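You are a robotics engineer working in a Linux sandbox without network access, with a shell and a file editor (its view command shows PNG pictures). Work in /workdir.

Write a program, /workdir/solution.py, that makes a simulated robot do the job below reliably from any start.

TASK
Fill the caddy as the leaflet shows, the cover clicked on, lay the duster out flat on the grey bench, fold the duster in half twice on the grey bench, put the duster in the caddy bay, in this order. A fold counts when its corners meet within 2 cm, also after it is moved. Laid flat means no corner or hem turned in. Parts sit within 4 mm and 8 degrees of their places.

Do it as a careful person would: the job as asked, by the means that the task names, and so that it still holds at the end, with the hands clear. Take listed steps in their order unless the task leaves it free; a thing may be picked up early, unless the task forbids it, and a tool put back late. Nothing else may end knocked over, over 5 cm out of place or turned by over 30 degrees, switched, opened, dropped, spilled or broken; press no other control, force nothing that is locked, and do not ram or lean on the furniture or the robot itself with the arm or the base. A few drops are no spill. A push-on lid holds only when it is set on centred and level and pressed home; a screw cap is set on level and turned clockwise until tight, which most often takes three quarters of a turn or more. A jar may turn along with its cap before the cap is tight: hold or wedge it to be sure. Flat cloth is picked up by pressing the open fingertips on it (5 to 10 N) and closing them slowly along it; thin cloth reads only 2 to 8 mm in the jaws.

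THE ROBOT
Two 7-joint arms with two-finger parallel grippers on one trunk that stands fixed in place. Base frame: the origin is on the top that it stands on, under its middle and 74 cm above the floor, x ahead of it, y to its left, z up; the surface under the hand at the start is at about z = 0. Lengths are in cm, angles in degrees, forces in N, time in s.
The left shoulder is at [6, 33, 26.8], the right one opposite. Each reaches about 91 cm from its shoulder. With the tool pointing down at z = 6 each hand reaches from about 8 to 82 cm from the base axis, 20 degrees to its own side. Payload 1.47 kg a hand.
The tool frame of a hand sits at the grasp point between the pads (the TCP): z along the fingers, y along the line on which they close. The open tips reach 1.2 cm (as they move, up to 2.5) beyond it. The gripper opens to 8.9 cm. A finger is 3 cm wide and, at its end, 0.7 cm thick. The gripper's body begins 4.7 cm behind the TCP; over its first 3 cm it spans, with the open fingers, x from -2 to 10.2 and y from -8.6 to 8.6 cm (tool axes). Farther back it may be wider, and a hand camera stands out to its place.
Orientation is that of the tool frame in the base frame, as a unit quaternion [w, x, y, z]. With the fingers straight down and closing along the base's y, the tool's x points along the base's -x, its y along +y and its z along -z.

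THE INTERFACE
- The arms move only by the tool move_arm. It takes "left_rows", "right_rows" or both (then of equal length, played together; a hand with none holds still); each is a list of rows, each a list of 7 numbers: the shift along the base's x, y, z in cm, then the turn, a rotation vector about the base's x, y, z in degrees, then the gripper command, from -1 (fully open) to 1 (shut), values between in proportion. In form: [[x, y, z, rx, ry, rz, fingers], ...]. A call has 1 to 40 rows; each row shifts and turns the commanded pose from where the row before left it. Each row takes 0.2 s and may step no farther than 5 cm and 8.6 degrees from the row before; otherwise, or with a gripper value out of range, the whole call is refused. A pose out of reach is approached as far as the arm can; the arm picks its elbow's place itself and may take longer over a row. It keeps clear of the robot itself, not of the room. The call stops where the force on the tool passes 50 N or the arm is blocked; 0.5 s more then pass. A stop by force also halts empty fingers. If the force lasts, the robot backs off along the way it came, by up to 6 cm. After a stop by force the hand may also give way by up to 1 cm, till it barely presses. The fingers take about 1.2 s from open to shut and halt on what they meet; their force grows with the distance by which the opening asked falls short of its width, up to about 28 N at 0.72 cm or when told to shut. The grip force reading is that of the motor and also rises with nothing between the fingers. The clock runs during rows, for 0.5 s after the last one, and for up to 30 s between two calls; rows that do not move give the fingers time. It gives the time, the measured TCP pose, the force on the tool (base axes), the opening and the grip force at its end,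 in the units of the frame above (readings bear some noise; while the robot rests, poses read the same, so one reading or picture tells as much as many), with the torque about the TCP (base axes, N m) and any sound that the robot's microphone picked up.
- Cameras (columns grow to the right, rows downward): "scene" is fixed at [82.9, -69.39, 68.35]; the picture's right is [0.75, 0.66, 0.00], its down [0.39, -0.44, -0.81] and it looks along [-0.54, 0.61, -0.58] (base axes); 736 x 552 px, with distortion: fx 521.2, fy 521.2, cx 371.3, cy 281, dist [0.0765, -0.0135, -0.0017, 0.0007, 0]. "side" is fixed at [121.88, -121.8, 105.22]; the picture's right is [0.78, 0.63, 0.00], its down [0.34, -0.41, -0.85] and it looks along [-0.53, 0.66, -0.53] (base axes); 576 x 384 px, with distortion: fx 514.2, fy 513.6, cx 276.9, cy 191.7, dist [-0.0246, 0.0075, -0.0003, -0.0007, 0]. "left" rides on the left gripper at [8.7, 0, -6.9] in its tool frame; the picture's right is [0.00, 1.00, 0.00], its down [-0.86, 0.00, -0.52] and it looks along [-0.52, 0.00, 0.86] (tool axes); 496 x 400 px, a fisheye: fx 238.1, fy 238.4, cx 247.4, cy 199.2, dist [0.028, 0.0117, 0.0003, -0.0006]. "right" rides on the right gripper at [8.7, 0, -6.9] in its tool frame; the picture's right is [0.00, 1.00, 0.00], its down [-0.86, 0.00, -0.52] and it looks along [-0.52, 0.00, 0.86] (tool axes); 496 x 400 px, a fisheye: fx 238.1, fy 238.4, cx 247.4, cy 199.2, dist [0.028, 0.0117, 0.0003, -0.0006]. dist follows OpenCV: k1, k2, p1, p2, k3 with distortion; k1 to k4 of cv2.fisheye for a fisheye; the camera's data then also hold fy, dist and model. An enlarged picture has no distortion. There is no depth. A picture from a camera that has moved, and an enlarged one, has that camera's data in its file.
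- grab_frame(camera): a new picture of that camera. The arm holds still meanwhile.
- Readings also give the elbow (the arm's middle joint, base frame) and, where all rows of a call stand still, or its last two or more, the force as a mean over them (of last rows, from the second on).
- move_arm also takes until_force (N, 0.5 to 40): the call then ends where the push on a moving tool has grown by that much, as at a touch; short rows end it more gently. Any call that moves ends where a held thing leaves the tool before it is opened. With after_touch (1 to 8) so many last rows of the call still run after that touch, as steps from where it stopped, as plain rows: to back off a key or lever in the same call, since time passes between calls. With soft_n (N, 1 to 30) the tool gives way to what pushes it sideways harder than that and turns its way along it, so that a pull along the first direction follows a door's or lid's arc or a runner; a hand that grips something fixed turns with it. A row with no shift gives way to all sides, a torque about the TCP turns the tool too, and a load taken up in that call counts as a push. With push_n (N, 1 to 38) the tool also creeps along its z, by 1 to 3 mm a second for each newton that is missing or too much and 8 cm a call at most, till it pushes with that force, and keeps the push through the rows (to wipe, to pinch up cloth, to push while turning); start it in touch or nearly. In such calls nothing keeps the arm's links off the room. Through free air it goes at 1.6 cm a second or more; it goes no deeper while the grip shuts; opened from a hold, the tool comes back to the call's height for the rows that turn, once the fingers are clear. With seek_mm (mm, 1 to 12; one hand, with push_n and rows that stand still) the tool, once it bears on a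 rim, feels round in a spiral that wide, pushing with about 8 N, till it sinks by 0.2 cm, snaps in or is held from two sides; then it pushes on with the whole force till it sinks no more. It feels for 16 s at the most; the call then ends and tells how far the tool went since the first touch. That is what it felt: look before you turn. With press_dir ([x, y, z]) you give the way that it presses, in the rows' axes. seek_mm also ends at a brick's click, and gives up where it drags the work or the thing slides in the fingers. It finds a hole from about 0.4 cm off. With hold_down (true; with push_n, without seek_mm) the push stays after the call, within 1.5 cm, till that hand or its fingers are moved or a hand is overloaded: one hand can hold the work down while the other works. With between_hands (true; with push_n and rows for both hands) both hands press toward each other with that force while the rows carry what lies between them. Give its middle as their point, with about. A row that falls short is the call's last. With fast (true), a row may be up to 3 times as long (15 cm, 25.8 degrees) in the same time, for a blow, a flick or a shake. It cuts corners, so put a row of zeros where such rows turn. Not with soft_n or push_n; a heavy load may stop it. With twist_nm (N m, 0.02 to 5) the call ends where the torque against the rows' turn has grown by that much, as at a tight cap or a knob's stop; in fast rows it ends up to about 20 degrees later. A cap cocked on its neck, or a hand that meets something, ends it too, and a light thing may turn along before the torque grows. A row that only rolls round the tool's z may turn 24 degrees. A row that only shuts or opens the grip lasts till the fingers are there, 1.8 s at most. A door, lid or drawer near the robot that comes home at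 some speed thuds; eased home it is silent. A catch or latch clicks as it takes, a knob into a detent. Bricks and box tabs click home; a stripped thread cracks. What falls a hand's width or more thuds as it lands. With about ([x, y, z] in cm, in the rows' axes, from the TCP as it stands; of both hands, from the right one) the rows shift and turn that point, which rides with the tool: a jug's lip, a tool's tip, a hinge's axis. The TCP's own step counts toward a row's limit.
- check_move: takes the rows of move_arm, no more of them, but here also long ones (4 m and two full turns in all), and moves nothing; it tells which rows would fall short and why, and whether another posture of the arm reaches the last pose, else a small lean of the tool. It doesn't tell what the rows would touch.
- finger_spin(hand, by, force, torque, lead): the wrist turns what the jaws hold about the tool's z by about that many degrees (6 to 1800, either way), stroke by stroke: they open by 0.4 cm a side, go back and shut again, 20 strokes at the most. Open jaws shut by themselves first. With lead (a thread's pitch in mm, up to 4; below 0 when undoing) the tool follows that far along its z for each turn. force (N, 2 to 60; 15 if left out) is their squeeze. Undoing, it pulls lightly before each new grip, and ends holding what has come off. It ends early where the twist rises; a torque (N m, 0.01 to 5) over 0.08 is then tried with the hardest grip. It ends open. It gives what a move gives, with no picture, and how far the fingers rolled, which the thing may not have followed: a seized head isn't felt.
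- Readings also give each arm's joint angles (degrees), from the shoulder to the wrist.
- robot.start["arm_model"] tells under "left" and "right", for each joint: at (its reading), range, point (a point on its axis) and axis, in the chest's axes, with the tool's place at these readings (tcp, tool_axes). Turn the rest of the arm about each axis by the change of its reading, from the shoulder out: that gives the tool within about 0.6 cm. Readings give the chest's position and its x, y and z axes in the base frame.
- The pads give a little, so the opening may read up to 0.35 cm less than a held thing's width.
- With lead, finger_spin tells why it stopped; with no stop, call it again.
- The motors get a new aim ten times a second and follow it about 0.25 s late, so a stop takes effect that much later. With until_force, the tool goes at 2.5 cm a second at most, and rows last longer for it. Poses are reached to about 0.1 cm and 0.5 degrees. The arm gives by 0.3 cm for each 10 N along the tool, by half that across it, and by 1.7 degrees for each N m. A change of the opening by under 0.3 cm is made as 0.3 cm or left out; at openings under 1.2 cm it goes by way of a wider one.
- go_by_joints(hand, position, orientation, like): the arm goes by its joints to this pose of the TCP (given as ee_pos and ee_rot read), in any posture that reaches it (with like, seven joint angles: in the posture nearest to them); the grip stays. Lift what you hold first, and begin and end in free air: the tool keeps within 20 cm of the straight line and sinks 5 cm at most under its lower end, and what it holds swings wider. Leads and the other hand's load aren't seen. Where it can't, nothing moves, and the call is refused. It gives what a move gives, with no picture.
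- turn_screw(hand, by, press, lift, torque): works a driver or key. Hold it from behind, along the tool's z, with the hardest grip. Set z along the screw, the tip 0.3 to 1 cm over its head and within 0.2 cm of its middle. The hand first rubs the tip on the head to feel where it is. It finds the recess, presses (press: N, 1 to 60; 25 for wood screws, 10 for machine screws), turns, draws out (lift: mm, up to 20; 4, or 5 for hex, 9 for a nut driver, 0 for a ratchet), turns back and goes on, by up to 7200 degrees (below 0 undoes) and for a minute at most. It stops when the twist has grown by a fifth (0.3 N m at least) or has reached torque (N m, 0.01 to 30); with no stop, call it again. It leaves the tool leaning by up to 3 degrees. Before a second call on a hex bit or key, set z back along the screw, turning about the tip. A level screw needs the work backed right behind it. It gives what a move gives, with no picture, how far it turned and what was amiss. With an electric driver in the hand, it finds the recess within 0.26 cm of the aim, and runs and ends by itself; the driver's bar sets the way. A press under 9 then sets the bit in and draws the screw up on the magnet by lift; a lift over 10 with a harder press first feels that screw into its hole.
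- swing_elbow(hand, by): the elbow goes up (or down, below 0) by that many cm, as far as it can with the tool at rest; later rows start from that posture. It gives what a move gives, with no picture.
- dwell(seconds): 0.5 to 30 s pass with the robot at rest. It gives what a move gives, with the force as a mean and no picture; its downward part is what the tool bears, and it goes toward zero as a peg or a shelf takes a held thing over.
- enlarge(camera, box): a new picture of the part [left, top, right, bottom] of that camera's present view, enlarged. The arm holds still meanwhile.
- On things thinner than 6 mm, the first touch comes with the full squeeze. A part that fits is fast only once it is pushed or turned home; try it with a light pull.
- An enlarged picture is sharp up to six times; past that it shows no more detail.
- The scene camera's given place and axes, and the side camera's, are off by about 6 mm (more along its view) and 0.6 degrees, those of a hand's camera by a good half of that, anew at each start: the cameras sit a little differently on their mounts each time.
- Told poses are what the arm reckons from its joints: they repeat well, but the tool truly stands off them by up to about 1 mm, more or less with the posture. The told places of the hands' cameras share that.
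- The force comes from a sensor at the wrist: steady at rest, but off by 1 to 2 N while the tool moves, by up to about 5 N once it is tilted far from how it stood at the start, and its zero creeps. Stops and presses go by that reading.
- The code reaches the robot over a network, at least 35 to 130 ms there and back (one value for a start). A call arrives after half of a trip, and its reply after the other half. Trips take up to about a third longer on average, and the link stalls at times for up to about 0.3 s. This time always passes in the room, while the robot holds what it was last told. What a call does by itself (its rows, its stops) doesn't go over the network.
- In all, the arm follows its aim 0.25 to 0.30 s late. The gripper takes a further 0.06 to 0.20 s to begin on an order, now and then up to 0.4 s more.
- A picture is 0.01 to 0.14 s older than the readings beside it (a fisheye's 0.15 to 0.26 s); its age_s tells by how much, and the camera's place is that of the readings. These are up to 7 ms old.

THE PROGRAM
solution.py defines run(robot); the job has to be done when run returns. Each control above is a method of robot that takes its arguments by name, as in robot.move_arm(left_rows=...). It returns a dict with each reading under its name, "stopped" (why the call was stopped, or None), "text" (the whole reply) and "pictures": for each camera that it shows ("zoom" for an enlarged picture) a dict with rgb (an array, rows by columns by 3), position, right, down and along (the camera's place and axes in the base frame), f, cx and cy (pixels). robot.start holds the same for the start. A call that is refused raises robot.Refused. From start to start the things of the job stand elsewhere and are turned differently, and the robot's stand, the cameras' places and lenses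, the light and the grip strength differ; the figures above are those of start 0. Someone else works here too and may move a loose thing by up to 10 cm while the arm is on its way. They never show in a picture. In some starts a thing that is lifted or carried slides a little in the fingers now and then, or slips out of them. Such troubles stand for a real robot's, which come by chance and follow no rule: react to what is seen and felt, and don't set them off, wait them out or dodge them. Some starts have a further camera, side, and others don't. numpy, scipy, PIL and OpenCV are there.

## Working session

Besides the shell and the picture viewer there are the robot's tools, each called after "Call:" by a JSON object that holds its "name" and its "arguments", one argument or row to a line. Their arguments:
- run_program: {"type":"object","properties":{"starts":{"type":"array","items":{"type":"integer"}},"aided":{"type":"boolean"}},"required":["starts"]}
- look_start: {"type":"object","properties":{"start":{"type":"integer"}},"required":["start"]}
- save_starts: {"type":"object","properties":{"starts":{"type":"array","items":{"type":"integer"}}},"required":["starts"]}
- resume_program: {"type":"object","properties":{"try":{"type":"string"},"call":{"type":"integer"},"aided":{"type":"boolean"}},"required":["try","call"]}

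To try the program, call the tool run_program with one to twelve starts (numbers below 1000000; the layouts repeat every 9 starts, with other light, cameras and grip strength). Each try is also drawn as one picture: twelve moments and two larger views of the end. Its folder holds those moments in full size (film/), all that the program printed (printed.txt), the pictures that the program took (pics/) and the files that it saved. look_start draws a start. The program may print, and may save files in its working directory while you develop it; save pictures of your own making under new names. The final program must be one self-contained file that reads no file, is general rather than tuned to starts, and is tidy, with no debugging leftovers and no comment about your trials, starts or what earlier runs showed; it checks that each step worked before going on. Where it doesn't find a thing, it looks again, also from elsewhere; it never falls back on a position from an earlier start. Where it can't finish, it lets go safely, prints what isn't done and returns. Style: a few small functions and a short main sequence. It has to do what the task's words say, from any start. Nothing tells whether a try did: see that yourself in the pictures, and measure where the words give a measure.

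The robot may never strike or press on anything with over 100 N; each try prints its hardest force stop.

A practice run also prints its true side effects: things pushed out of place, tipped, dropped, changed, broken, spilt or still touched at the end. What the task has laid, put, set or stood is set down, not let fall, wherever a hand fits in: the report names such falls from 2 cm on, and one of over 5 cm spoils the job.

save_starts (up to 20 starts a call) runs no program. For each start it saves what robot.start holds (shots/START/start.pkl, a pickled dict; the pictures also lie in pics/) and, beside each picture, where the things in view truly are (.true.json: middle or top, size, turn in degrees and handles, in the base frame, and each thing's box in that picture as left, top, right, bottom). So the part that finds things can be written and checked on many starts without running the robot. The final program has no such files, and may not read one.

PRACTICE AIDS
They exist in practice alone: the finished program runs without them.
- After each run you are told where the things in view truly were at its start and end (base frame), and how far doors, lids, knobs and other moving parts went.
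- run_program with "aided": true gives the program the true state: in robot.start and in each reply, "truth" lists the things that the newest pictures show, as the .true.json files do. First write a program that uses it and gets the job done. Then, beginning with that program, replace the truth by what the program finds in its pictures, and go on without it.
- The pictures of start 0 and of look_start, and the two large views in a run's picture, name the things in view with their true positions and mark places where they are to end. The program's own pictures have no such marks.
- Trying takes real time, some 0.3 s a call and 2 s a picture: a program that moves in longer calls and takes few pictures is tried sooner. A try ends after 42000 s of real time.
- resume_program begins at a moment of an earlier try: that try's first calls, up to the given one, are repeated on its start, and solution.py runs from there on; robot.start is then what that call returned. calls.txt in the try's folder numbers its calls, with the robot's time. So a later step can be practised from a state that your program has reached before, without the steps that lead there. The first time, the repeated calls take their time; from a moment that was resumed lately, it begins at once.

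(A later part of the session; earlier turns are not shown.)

```bash
cd /workdir && wc -l src/*.py && cat src/a_base.py src/c_sight.py src/d_things.py
```

```text
   70 src/a_base.py
  278 src/b_arm.py
  176 src/c_sight.py
   65 src/d_things.py
  106 src/e_eyes.py
  219 src/f_parts.py
  146 src/g_duster.py
  401 src/h_fold.py
   30 src/z_main.py
 1491 total
"""Fill the cleaning caddy, then spread, fold and stow the duster.

Lengths are in cm, angles in degrees and forces in N, all in the robot's base frame.
"""
from collections import namedtuple
from itertools import compress, islice, permutations, product

import cv2
import numpy as np
from scipy.ndimage import gaussian_filter, map_coordinates, minimum_filter1d
from scipy.spatial import ConvexHull
from scipy.spatial.transform import Rotation

HANDS = ('left', 'right')
UP = np.array([0., 0., 1.])
OPEN = 8.9
HOVER = 20.
AMPLE = 2.5
CAMERA = np.array([8.7, 0, -6.9])
PARK = {'left': ((50, 48, 45), 90), 'right': ((16, -68, 48), 180)}
# Posts are upright cylinders that the arms keep clear of: x, y, radius, top.
MAST = [(0, 0, 6, 10), (5, 0, 4, 10), (-1, 0, 3.5, 30), (-5, 0, 5, 85)]


class Setback(Exception):
    """A step didn't work; the robot looks again and retries."""


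# ---------------------------------------------------------------- geometry

def unit(v):
    return np.asarray(v, float) / np.linalg.norm(v, axis=-1, keepdims=True)


def heading(angle):
    return np.array([np.cos(np.radians(angle)), np.sin(np.radians(angle)), 0.])


def bearing(v):
    return np.degrees(np.arctan2(v[1], v[0]))


def at_height(p, z):
    return np.array([p[0], p[1], z], float)


def turn(axis, angle):
    return cv2.Rodrigues(np.radians(angle) * np.asarray(axis, float))[0]


def lean(toward, angle):
    """The turn that tips an upright thing toward a heading."""
    return turn(heading(toward + 90), angle)


def down(yaw, tilt=0.):
    """Tool axes with the fingers down, the camera behind the heading and the wrist tipped along it."""
    return lean(yaw, tilt) @ turn(UP, yaw) @ np.diag([-1., 1., -1.])


def tip_length(width):
    """How far the fingertips reach beyond the TCP at an opening."""
    return np.sqrt(5.5 ** 2 - (width / 2 - .9) ** 2) - 3


def by_tips(tips, axes, width):
    """The waypoint (TCP, tool axes, opening) that puts the fingertips at a place."""
    return tips - tip_length(width) * axes[:, 2], axes, width



# ---------------------------------------------------------------- pictures

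# Hue, its spread and the least strength of each colour, after balancing on the grey bench.
COLOURS = {'red': (0, 11, .33), 'orange': (20, 8.5, .35), 'wood': (33, 7, .18), 'yellow': (46, 9, .3),
           'green': (148, 26, .04), 'teal': (179, 13, .23), 'blue': (203, 12, .27)}


class View:
    """A hand camera's picture. The fix is that camera's shift and turn on its mount."""

    def __init__(self, picture, hand, fix):
        self.picture, self.hand, self.fix = picture, hand, fix
        self.origin = np.array(picture['position'])
        self.axes = np.array([picture['right'], picture['down'], picture['along']])
        rgb = cv2.GaussianBlur(picture['rgb'].astype(np.float32), (0, 0), .8) + 4
        grey = rgb[(rgb.min(2) > .7 * rgb.max(2)) & (rgb.max(2) > 40)]
        if len(grey):
            rgb /= np.median(grey / grey.mean(1, keepdims=True), axis=0)
        self.rgb, self.maps = rgb, {}

    def local(self, points):
        return ((points - self.origin) @ self.axes.T - self.fix[:3]) @ turn(self.fix[3:], 1)

    def project(self, points):
        ray, picture = self.local(points), self.picture
        scale = 1 / np.maximum(ray[..., 2], 1e-3)
        if picture.get('model') == 'fisheye':
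            aside = np.hypot(ray[..., 0], ray[..., 1]) + 1e-9
            angle = np.arctan2(aside, ray[..., 2])
            scale = angle * np.polyval([*picture['dist'][::-1], 1], angle ** 2) / aside
        focus = picture['f'], picture.get('fy', picture['f'])
        return ray[..., :2] * scale[..., None] * focus + (picture['cx'], picture['cy'])

    def likeness(self, colour):
        """A picture that is higher by about 1 where it has this colour."""
        if colour not in self.maps:
            red, green, blue = np.moveaxis(self.rgb, 2, 0)
            if colour == 'white':
                self.maps[colour] = 3.5 * np.log(self.rgb.min(2)) - np.clip(11 * np.log(green / red), 0, 1)
            elif colour == 'white or hollow':
                self.maps[colour] = cv2.morphologyEx(self.likeness('white'), cv2.MORPH_CLOSE, np.ones((25, 25)))
            elif colour == 'light':
                self.maps[colour] = np.log(green + blue)
            elif colour == 'dark':
                self.maps[colour] = np.clip(1.6 * np.log(np.median(green) / self.rgb.max(2)) - .8, 0, 1)
            elif colour == 'felt':
                self.maps[colour] = (np.clip(8 * np.log(blue / green), -.5, .5) - 2.2 * np.log(self.rgb.max(2))
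                                     - 2 * self.likeness('red'))
            else:
                hue, spread, strength = COLOURS[colour]
                tint = (red - (green + blue) / 2 + .866j * (green - blue)) / self.rgb.max(2) / np.exp(1j * np.radians(hue))
                self.maps[colour] = (np.clip(tint.real / strength - .5, 0, 1)
                                     * np.clip(2.5 - 2 * np.abs(np.angle(tint, deg=True)) / spread, 0, 1))
        return self.maps[colour]

    def read(self, colour, pixels):
        """The likeness at these pixels, NaN outside the picture."""
        return map_coordinates(self.likeness(colour), [pixels[..., 1], pixels[..., 0]], order=1, cval=np.nan)


class Piece:
    """A convex solid of one colour, in the frame of the thing that it belongs to."""

    def __init__(self, colour, points):
        self.colour, self.points, self.hull = colour, np.array(points), ConvexHull(points)
        self.middle = self.points.mean(0)

    def outline(self, eye):
        """Evenly spaced points on the outline that the eye sees, and its outward normals."""
        front = self.hull.equations @ [*eye, 1] > 0
        facet, corner = np.nonzero(front[:, None] & ~front[self.hull.neighbors])
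        start, end = (self.points[self.hull.simplices[facet, corner - k]] for k in (1, 2))
        normals = np.cross(end - start, start - eye)
        lengths = np.linalg.norm(normals, axis=1) / np.linalg.norm(start - eye, axis=1)
        normals = unit(normals * np.sign((normals * (start - self.middle)).sum(1, keepdims=True)))
        marks = np.r_[0, np.cumsum(lengths)]
        count = int(12 * np.sqrt(marks[-1]))
        share, edge = np.modf(np.interp((np.arange(count) + .5) * marks[-1] / count, marks, np.arange(len(marks))))
        edge = edge.astype(int)
        return start[edge] + share[:, None] * (end - start)[edge], normals[edge]

    def met(self, eye, points):
        """How far along the ray to each point it enters this piece (1 at the point, inf if never)."""
        near, far = self.hull.equations @ [*eye, 1], np.c_[points, np.ones(len(points))] @ self.hull.equations.T
        share = near / (near - far + 1e-12)
        enter, leave = np.where(near > far, share, -np.inf).max(1), np.where(near > far, np.inf, share).min(1)
        return np.where(enter < leave, enter, np.inf)


def barrel(colour, *rings, x=0, y=0):
    return Piece(colour, [radius * heading(a) + (x, y, z) for radius, z in rings for a in range(0, 360, 15)])


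def block(colour, length, width, low, high, x=0, y=0):
    return Piece(colour, list(product((x - length / 2, x + length / 2), (y - width / 2, y + width / 2), (low, high))))


def edges(view, pieces, pose, span):
    """Looks across a thing's outline, span cm each way, for the edges in the picture.

    Gives the outline's points and normals, the edges' offsets from them, and how clear the edges are.
    """
    p, axes = pose
    eye, found = (view.origin - p) @ axes, []
    step = max(.025, .6 * np.linalg.norm(eye) / view.picture['f'], span / 25)
    count = int(np.ceil(span / step))
    offsets = step * np.arange(-count - 3, count + 4)
    for piece in pieces:
        points, normals = piece.outline(eye)
        seen = np.ones(len(points), bool)
        for other in pieces:
            if other is not piece:
                seen &= other.met(eye, points + .15 * normals) > (9 if other.colour == piece.colour else .985)
        points, normals = p + points[seen] @ axes.T, normals[seen] @ axes.T
        line = view.read(piece.colour, view.project(points[:, None] + offsets[:, None] * normals[:, None]))
        drop = sum(weight * (line[:, 3 - k:-3 - k] - line[:, 3 + k:][:, :2 * count + 1])
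                   for k, weight in ((1, .25), (2, .45), (3, .3)))
        best = np.argmax(np.nan_to_num(drop) * (1 - .4 * (offsets[3:-3] / offsets[-4]) ** 2), 1)
        found.append(np.c_[points, normals, offsets[3:-3][best], np.clip(drop[np.arange(len(best)), best], 0, 1)])
    found = np.concatenate(found)
    found = found[np.isfinite(found[:, 7])]
    return found[:, :3], found[:, 3:6], found[:, 6], found[:, 7]


def fit(views, pieces, pose, loose, spans, fixes=()):
    """Moves a pose, and the cameras' fixes if given, till the outlines lie on the pictures' edges.

    loose tells how freely it may shift along and turn about x, y and z. Gives the pose and a score up to 1.
    """
    p, axes = pose
    slack = np.r_[loose, [.3, .3, .3, .35, .35, .35] * len(fixes)]
    moved = np.r_[np.zeros(6), np.ravel(fixes)]
    for span in spans:
        rows, gaps, weights = [], [], []
        centre = p + axes @ pieces[0].middle
        for view in views:
            points, normals, offsets, clear = edges(view, pieces, (p, axes), span)
            levers = np.radians(np.cross(points - centre, normals))
            camera = -np.c_[normals @ view.axes.T, np.radians(np.cross(points - view.origin, normals)) @ view.axes.T]
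            rows.append(np.hstack([normals, levers] + [camera * (fix is view.fix) for fix in fixes]))
            gaps.append(offsets)
            weights.append(clear ** 2)
        rows, gaps, weights = map(np.concatenate, (rows, gaps, weights))
        change, noise = np.zeros(len(slack)), .05 + span / 4
        for _ in range(5):
            trust = weights / (noise ** 2 + (gaps - rows @ change) ** 2) / 5
            change = np.linalg.solve((rows.T * trust) @ rows + np.diag(slack ** -2.),
                                     (rows.T * trust) @ gaps - moved / slack ** 2)
        moved += change
        axes = turn(change[3:6], 1) @ axes
        p = centre + change[:3] - axes @ pieces[0].middle
        for k, fix in enumerate(fixes, 1):
            fix[:] = moved[6 * k:6 * k + 6]
    clear = np.concatenate([edges(view, pieces, (p, axes), spans[-1] / 2)[3] for view in views])
    return (p, axes), clear.sum() / max(len(clear), 20)


def spots(views, piece, around, radius, heights):
    """The places where two views agree on a patch of a piece's colour and size, each with its long direction."""
    size = np.median(np.ptp(piece.points, axis=0)) / 2
    step = np.clip(size / 2.5, .3, 1.5)
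    across = np.arange(-radius, radius, step)
    grid = np.stack(np.meshgrid(around[0] + across, around[1] + across, heights, indexing='ij'), -1)
    cuts = np.array([view.read(piece.colour, view.project(grid)) for view in views])
    seen = np.isfinite(cuts)
    cuts = np.where(seen, cuts, np.median(cuts[seen]) if seen.any() else 0)
    inner, outer = (gaussian_filter(cuts, (0, k * size / step, k * size / step, 0)) for k in (.5, 1.3))
    votes, shared = np.sort((inner - outer) * seen, 0)[-2], np.sort(cuts, 0)[-2]
    while votes.max() > .08:
        best = np.unravel_index(votes.argmax(), votes.shape)
        away = grid - grid[best]
        distance = np.linalg.norm(away, axis=3)
        patch = away[(distance < np.ptp(piece.points, axis=0).max() * .8) & (shared > shared[best] - .5)]
        yield grid[best], bearing(np.linalg.eigh(np.cov(patch[:, :2].T, bias=True))[1][:, 1])
        votes[distance < 2.5 * size] = 0

# ---------------------------------------------------------------- things

def marker(colour):
    """The cap, and as much of the barrel as shows above a socket."""
    return [barrel(colour, (.68, 7.4), (.68, 11.1), (.5, 11.25)), barrel('white', (.66, 3.4), (.66, 7.4))]


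# Each thing stands on its frame's origin, and is looked for by its first piece.
SHAPES = {
    'caddy': [block('teal', 28.05, 20.05, 0, .6), block('teal', 20.1, 20.1, 0, 2.55, x=4.05),
              barrel('teal', (2.42, .6), (2.42, 3.9), x=-10, y=6.85),
              barrel('orange', (1.1, .6), (1.1, 4.05), x=-8, y=1.2)],
    'board': [block('wood', 8.4, 2.9, .9, 3.75, x=4.3, y=5), block('green', 20, 20, .2, .9)],
    'bottle': [barrel('blue', (1.87, 0), (1.87, 8.25), (1.3, 8.55)), barrel('white', (1.1, 8.55), (1.1, 9.8), (.67, 11.4))],
    'cover': [barrel('white or hollow', (1.45, 0), (1.45, 3.35))],
    'black marker': marker('dark'),
    'orange marker': marker('orange'),
    'eraser': [block('red', 6.9, 3.55, .7, 3.15), block('felt', 6.9, 3.5, 0, .7)],
}
# The ways in which a thing can lie besides upright, as turns about its x and y.
TUMBLES = {'bottle': [(0, 90)], 'black marker': [(0, 90)], 'orange marker': [(0, 90)],
           'eraser': [(90, 0), (180, 0), (0, 90)], 'cover': [(0, 90), (78, 45), (78, -45)]}
# The score from which a fit counts.
SURE = {'caddy': .55, 'board': .45, 'bottle': .5, 'cover': .82, 'black marker': .53, 'orange marker': .53, 'eraser': .47}
FLAT = (3, 3, .01, .01, .01, 20)
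LEVEL = (2, 2, 2, .01, .01, 20)
FREE = (2, 2, 2, 20, 20, 20)


def aspect(name, axes):
    """What stands out of a thing that is turned so. A standing cover's sides look as grey as the bench."""
    if name != 'cover':
        return SHAPES[name]
    return [barrel('white', (1.45, 3.3 * (axes[2, 2] > .7)), (1.45, .05 + 3.3 * (axes[2, 2] > -.7)))]


def find(views, name, around, radius):
    """The pose of a thing that best fits the views, and its score."""
    pieces, best = SHAPES[name], (None, 0)
    spans = np.geomspace(max(np.ptp(piece.points) for piece in pieces) / 4 + .3, .2, 7)
    fixed = name in ('caddy', 'board')
    heights = pieces[0].middle[2:] if fixed else np.arange(.7, 13)
    for place, long_way in islice(spots(views, pieces[0], around, radius, heights), 12 if pieces[0].colour == 'dark' else 5):
        for tumble, yaw, loose in product([(0, 0)] + TUMBLES.get(name, []), (long_way, long_way + 180),
                                          [FLAT] if fixed else [LEVEL, FREE]):
            axes = turn(UP, yaw) @ turn((*tumble, 0), 1)
            shown = aspect(name, axes)
            pose, score = fit(views, shown, (place - axes @ shown[0].middle, axes), loose, spans)
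            if not -.7 < min((pose[0] + piece.points @ pose[1].T)[:, 2].min() for piece in pieces) < 4.6:
                continue
            if score - .04 * (loose is FREE) > best[1]:
                best = pose, score - .04 * (loose is FREE)
    return best


def posts_of(name, pose):
    """Posts that cover a thing."""
    for piece in SHAPES[name]:
        points = pose[0] + piece.points @ pose[1].T
        ways = np.linalg.eigh(np.cov(points[:, :2].T))[1]
        radius, length = np.ptp(points[:, :2] @ ways, axis=0) / 2
        if points[:, 2].max() > 1:
            for along in np.linspace(radius - length, length - radius, round(2 * length / radius - 1)):
                yield *points.mean(0)[:2] + along * ways[:, 1], radius, points[:, 2].max()
```

```bash
cd /workdir && cat src/e_eyes.py src/f_parts.py
```

```text
class Eyes:
    """Looks with the hands' cameras, and keeps the poses of the things found."""

    def __init__(self, rig):
        self.rig, self.poses, self.home, self.looks = rig, {}, None, 0
        self.duster, self.trailed, self.areas = np.array([30., 0, 0]), np.zeros(3), []
        self.hems, self.order, self.refolds = heading(0), ORDERS[0], 0
        self.fix = {h: np.zeros(6) for h in HANDS}
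        self.first = {h: (rig.pose(h), self.shoot(h)) for h in HANDS}

    def shoot(self, hand, target=None, span=None):
        """The hand camera's whole view, or an enlarged one of span cm round a target."""
        if span is None:
            return View(self.rig.robot.grab_frame(camera=hand)['pictures'][hand], hand, self.fix[hand])
        (then, first), now = self.first[hand], self.rig.pose(hand)
        point, size = then[0] + then[1] @ now[1].T @ (target - now[0]), np.array(first.rgb.shape[1::-1])
        half = min(first.picture['f'] * np.arctan(span / 2 / np.linalg.norm(point - first.origin)), size[1] / 2 - 10)
        middle = np.clip(first.project(point), half, size - 1 - half)
        box = np.r_[middle - half, middle + half].astype(int).tolist()
        return View(self.rig.robot.enlarge(camera=hand, box=box)['pictures']['zoom'], hand, self.fix[hand])

    def look(self, target, span=None, count=2, hands=HANDS, distance=38):
        """Views of a place from different sides, and from others at each call."""
        views, taken, self.looks = [], [], self.looks + 1
        for _ in range(count):
            options = []
            for hand, yaw, tilt in product(hands, range(0, 360, 30), (-10, 10, 30)):
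                axes = down(yaw, tilt)
                p = target - axes @ (CAMERA + distance * np.array([-.33, 0, .945]))
                cost = (sum(3 * max(0, heading(yaw) @ heading(other) + .5) for other in taken) + (tilt + 10) / 30
                        + heading(yaw) @ heading(137 * self.looks) / 3)
                if p[0] > 12 and abs(p[1]) < 55:
                    options.append((cost, {hand: [(p, axes, OPEN)]}, hand, yaw))
            _, _, hand, yaw = self.rig.take_up(options)
            taken.append(yaw)
            views.append(self.shoot(hand, target, span))
        return views

    def peer(self, target, way):
        """A close view of a place from one direction."""
        options = [(abs(tilt - 15) / 15, {hand: [(target + 32 * way - down(yaw, tilt) @ CAMERA, down(yaw, tilt), OPEN)]}, hand)
                   for hand, yaw, tilt in product(HANDS, range(0, 360, 30), (0, 15))]
        return self.shoot(self.rig.take_up(options)[2], target, 16)

    def note(self, name, pose):
        self.poses[name], self.rig.posts[name] = pose, list(posts_of(name, pose))

    def survey(self):
        """Finds the caddy and the board, and from the caddy's outline how the cameras sit on the hands."""
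        views = [view for hand, y in zip(HANDS, (20, -20))
                 for view in self.look(np.array([33, y, 0]), hands=[hand], distance=50)]
        for name in ('caddy', 'board'):
            pose, score = find(views, name, (35, 0), 65)
            if score < SURE[name] / 4:
                raise Setback(f'the {name} is not in sight')
            self.note(name, pose)
        pose = self.poses['caddy']
        views = [view for hand in HANDS for view in self.look(pose[0], 42, 3, [hand])]
        pose, score = fit(views, SHAPES['caddy'], pose, FLAT, [1.5, 1, .6, .3, .2, .15], list(self.fix.values()))
        if score < SURE['caddy']:
            raise Setback('the caddy is not clear to see')
        self.note('caddy', pose)
        self.home = pose[0]
        self.search('board', [], [self.poses['board'][0]])
        return True

    def spot(self, names, place):
        """Looks round a place, notes those of the things that lie there, and tells which they are."""
        views = self.look(at_height(place, 3), 36)
        fits = {name: find(views, name, place, 17) for name in names}
        found = [name for name in names if fits[name][1] > SURE[name]]
        for name in found:
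            self.note(name, fits[name][0])
        return found

    def search(self, name, others, places):
        """Looks for a thing at likely places, then all over the bench."""
        grid = sorted(product((18, 38, 58), range(-40, 41, 20)), key=lambda p: np.hypot(*(p - places[0][:2])))
        for place in places * 2 + grid:
            try:
                if name in self.spot([name, *others], place):
                    return
            except (Setback, self.rig.robot.Refused):
                continue
        raise Setback(f'the {name} is not to be found')

    def review_caddy(self):
        """Looks at the caddy's seats and notes where it now stands. Gives the views."""
        pose = self.poses['caddy']
        views = self.look(pose[0] + pose[1] @ (-8, 0, 4), 38)
        pose, score = fit(views, SHAPES['caddy'], pose, FLAT, [3, 2, 1, .6, .3, .2, .15])
        if score > SURE['caddy']:
            self.note('caddy', pose)
        else:
            self.search('caddy', [], [pose[0]])
        return views

    def confirm(self, hand, name):
        """Checks from where the hand is that a thing has stayed in its place."""
        pieces, (p, axes) = SHAPES[name], self.poses[name]
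        view = self.shoot(hand, p + axes @ pieces[0].middle, 12 + np.ptp(pieces[0].points))
        pose, score = fit([view], pieces, (p, axes), FLAT, [1, .6, .3, .2])
        if score < .3 or np.linalg.norm(pose[0] - p) > .65 + .15 * self.rig.whim:
            raise Setback(f'the {name} has moved')


# ---------------------------------------------------------------- filling the caddy

# In the leaflet's order: the grip's height on the upright part, how much of its foot the fingers leave free,
# its seat in the caddy, how deep that is, what it goes onto, and the score from which it counts as seen there.
Part = namedtuple('Part', 'grip foot seat deep onto seen')
PARTS = {'bottle': Part(7.1, .4, (-10, 6.9, .6), 3.3, 'caddy', .5),
         'cover': Part(3.1, .3, (-10, 6.9, 9.15), 1.3, 'bottle', .6),
         'black marker': Part(9, .1, (-12.35, 1.2, .6), 3.3, 'caddy', .5),
         'orange marker': Part(9, .1, (-8, 1.2, .6), 3.3, 'caddy', .55),
         'eraser': Part(1.9, 1.5, (-9.9, -5.6, .6), 1, 'caddy', .63)}
# What shows of a part in its seat.
SEATED = {**SHAPES, 'eraser': [block('red', 6.9, 3.55, 1.2, 3.15)]}
TILTS = sorted({side * tilt for side in (1, -1) for tilt in (0, 20, 35, 45, 55, 65, 90, 110, 135, 160)})
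STILL = [0] * 7
GRIPPED = .8


def seat(eyes, name):
    p, axes = eyes.poses['caddy']
    return p + axes @ PARTS[name].seat, axes @ turn(UP, 90)


def slant(axes):
    """The angle in radians by which the z of some axes is off straight down."""
    return np.arccos(np.clip(-axes[2, 2], -1, 1))


def depth(name, axes, point):
    """How far a part that is turned so reaches below one of its points."""
    return max(point @ axes[2], *(((point - piece.points) @ axes[2]).max() for piece in SHAPES[name]))


def passes(rig, name, feet, reach):
    """Whether a part whose foot takes this way clears all that stands about."""
    way = np.concatenate([np.linspace(*leg, 40) for leg in zip(feet, feet[1:])])
    posts = np.array([post for other, posts in rig.posts.items() if other != name for post in posts])
    aside = np.linalg.norm(way[:, None, :2] - posts[:, :2], axis=2) - posts[:, 2]
    return not ((aside < reach + .8) & (way[:, 2:] < posts[:, 3] + .5)).any()


def grasps(name, start, end, grip):
    """The ways to hold a part that is turned so at the start and the end: tool axes in its frame, TCP and width."""
    for yaw, tilt in product(range(0, 360, 90 if name == 'eraser' else 15), TILTS):
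        hold = down(yaw, tilt)
        ups = start[2] @ hold, end[2] @ hold
        if ups[0][2] < -.6 and ups[1][2] < -.4 and max(abs(ups[0][1]), abs(ups[1][1])) < (.4 if name == 'eraser' else .2):
            width = round(np.ptp(SHAPES[name][0].points @ hold[:, 1]), 1)
            deepest = min((PARTS[name].foot + 1.5 * abs(up[0]) - depth(name, axes, grip)) / up[2]
                          for up, axes in zip(ups, (start, end)))
            yield hold, grip - max(tip_length(width) - deepest, 0) * hold[:, 2], width


def transfers(rig, name, pose, goal, spins):
    """The strokes that could take a part from a pose to a goal, which may be spun about its own axis."""
    body, upright = SHAPES[name][0], min(pose[1][2, 2], goal[1][2, 2]) > .9
    grip = PARTS[name].grip * UP if upright else body.middle
    for (hold, tcp, width), level in product(grasps(name, pose[1], goal[1], grip), (9, 15)):
        first, start = pose[1] @ hold, pose[0] + pose[1] @ tcp
        back, opening = first[:, 2] / first[2, 2], min(width + 1.7, OPEN)
        hanging = max(depth(name, axes, tcp) for _, axes in (pose, goal))
        lifted = start + 4 * UP
        high = lifted + max(level + hanging - lifted[2], 0) * back
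        feet = np.array([lifted, high, at_height(goal[0] + goal[1] @ tcp, high[2])])
        feet -= pose[1] @ tcp if upright else hanging * UP
        if not passes(rig, name, feet[1 - upright:], np.ptp(body.points[:, :2]) / 2 if upright else hanging + 2):
            continue
        pick = [(start + rise * back, first, opening) for rise in (max(HOVER - start[2], 9), 5.5, 0)]
        for hand, spin in product(HANDS, spins):
            axes = goal[1] @ turn(UP, spin)
            end, last = goal[0] + axes @ tcp, axes @ hold
            swing = Rotation.from_matrix(last @ first.T).magnitude()
            path = pick + [(lifted, first, width), (high, first, width), (at_height(end, high[2]), last, width),
                           (end, last, width), (end - 6 * last[:, 2], last, opening)]
            if swing < 3:
                yield 1.6 * slant(first) + .8 * slant(last) + swing / 3 + level / 20 + width, {hand: path}, hand


def rests(rig, eyes, name):
    """Free places on the board and in the bay, and the poses in which a part could be put down there."""
    body = SHAPES[name][0]
    tumbles = [(0, 90)] if 'marker' in name else [(0, 0), (0, 90)] + [(0, -90), (90, 0), (-90, 0)] * (name == 'eraser')
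    places = ('board', (-4, -4, .9)), ('board', (4, -4, .9)), ('caddy', (6, 0, .6))
    for tumble, (thing, place), yaw in product(tumbles, places, range(0, 360, 45)):
        place, axes = eyes.poses[thing][0] + eyes.poses[thing][1] @ place, turn(UP, yaw) @ turn((*tumble, 0), 1)
        if thing == 'caddy' or passes(rig, name, [place, place], 4):
            yield place + depth(name, axes, body.middle) * UP - axes @ body.middle, axes


def plan_transfer(rig, eyes, name, ignore):
    """The strokes that take a part to its seat or else to a rest from where it can get there, and where they take it."""
    (p, axes), goal = eyes.poses[name], seat(eyes, name)
    spins = range(0, 360, 180 if name == 'eraser' else 30)
    if name != 'eraser' and axes[2, 2] < .9:
        axes = turn(UP, bearing(axes[:, 2])) @ lean(0, 180 - np.degrees(slant(axes)))
    options = list(transfers(rig, name, (p, axes), goal, spins))
    if rig.choose(options, ignore):
        return options, None
    for rest in rests(rig, eyes, name):
        options = list(transfers(rig, name, (p, axes), rest, [0]))
        if rig.choose(options, ignore) and rig.choose(transfers(rig, name, rest, goal, spins), ignore):
            return options, rest
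    raise Setback(f'no safe way to take the {name}')


def pick(rig, eyes, name, hand, path):
    """Closes the fingers on a part, looking on the way whether it's still there. Gives the rest of the path."""
    _, near, grasp, *onward = path
    eyes.confirm(hand, name)
    rig.move({hand: [near]})
    eyes.confirm(hand, name)
    rig.move({hand: [grasp]}, .5, until_force=5)
    short = (rig.pose(hand)[0] - grasp[0]) @ grasp[1]
    if np.linalg.norm(short) > 1.3:
        raise Setback(f'the fingers met something above the {name}')
    rig.grip([hand], 0)
    if abs(rig.width(hand) - onward[0][2]) > .6:
        raise Setback(f'the {name} is not in the fingers')
    return [(p + short[2] * axes[:, 2], axes, 0) for p, axes, _ in (grasp, *onward)]


def lower(rig, hand, waypoint):
    """Lowers a part till it bears. Tells whether that is at the waypoint."""
    p, axes, _ = waypoint
    for force in (4, 6):
        rig.move({hand: [(p - 1.5 * UP, axes, 0)]}, .4, GRIPPED, until_force=force)
        if rig.pose(hand)[0][2] < p[2] + .5:
            return True
    return False


def insert(rig, name, hand, waypoint):
    """Lowers a part into its seat. Where it bears on the rim it feels for the hole, at need also from either side."""
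    p, axes, _ = waypoint
    for aside in np.outer((0, .45, -.45), np.cross(axes[:, 1], UP)):
        rig.move({hand: [(at_height(p + aside, rig.pose(hand)[0][2]), axes, 0)]}, least=GRIPPED)
        if not lower(rig, hand, (p + aside, axes, 0)):
            rig.play({hand: [STILL] * 3}, push_n=10, seek_mm=5, press_dir=[0, 0, -1])
        if rig.pose(hand)[0][2] < p[2] + .6 * PARTS[name].deep:
            return
        rig.play({hand: [[0, 0, 1.5, 0, 0, 0, 0]]})
    raise Setback(f'the {name} does not go in')


def transfer(rig, eyes, name):
    """Takes a part to its seat; if it can't get there, it is put back."""
    ignore = name, 'caddy', PARTS[name].onto
    options, rest = plan_transfer(rig, eyes, name, ignore)
    _, stroke, hand = rig.take_up(options, ignore)
    grasp, lifted, high, over, placed, _ = pick(rig, eyes, name, hand, stroke[hand])
    try:
        rig.move({hand: [lifted, high, over]}, least=GRIPPED)
        rig.sounds = ''
        if rest:
            lower(rig, hand, placed)
        else:
            if over[1][2, 2] < -.8:
                eyes.confirm(hand, 'caddy')
            insert(rig, name, hand, placed)
    except Setback:
        if rig.width(hand) > GRIPPED:
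            p, axes, _ = rig.pose(hand)
            rig.move({hand: [(at_height(p, high[0][2]), axes, 0), high, lifted]}, least=GRIPPED)
            lower(rig, hand, grasp)
        raise
    rig.grip([hand], stroke[hand][-1][2])
    rig.move({hand: stroke[hand][-1:]})
    eyes.note(name, rest or seat(eyes, name))
    if rest:
        raise Setback(f'the {name} needs another grip')


def press_cover(rig, eyes):
    """Presses on the cover with the shut fingertips, ever harder, unless or until it is heard to snap on."""
    def clicked():
        return rig.sounds.rfind('snap') > rig.sounds.rfind('pop')

    if clicked():
        return
    top = seat(eyes, 'cover')[0] + 3.4 * UP
    options = []
    for hand, yaw, tilt in product(HANDS, range(0, 360, 30), (0, 15)):
        axes = down(yaw, tilt)
        tips = top + 1.5 * np.sign(tilt) * axes[:, 0]
        options.append((tilt / 5, {hand: [by_tips(tips + rise * UP, axes, 0) for rise in (7, 1)]}, hand))
    _, stroke, hand = rig.take_up(options, ignore=('cover', 'bottle'))
    eyes.confirm(hand, 'caddy')
    rig.move(stroke)
    for force in (10, 18, 26, 33, 38):
        if not clicked():
            rig.play({hand: [STILL] * 8}, push_n=force, press_dir=[0, 0, -1])
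    rig.rise()
    if not clicked() or not seated(eyes, 'cover'):
        raise Setback('the cover has not clicked on')


def seated(eyes, name):
    """Looks whether a part is in its seat."""
    views = eyes.review_caddy()
    pose, score = fit(views, SEATED[name], seat(eyes, name), LEVEL, [.6, .4, .25, .15])
    return score > PARTS[name].seen and np.abs(pose[0] - seat(eyes, name)[0]).max() < .5


def stow(rig, eyes, name):
    """Puts one part in its seat and looks whether it is there. On a later go it first looks where it has got to."""
    again = rig.whim > 0
    under_hand = min((rig.pose(hand)[0] for hand in HANDS), key=lambda p: p[2])
    if not (again and seated(eyes, name)):
        if again or name not in eyes.poses:
            places = [eyes.poses[thing][0] for thing in (name, 'board', 'caddy') if thing in eyes.poses]
            eyes.search(name, list(PARTS)[list(PARTS).index(name) + 1:], [under_hand] * again + places)
        transfer(rig, eyes, name)
        if not seated(eyes, name):
            raise Setback(f'the {name} is not in its seat')
    eyes.note(name, seat(eyes, name))
    if name == 'cover':
        press_cover(rig, eyes)
    return True
```

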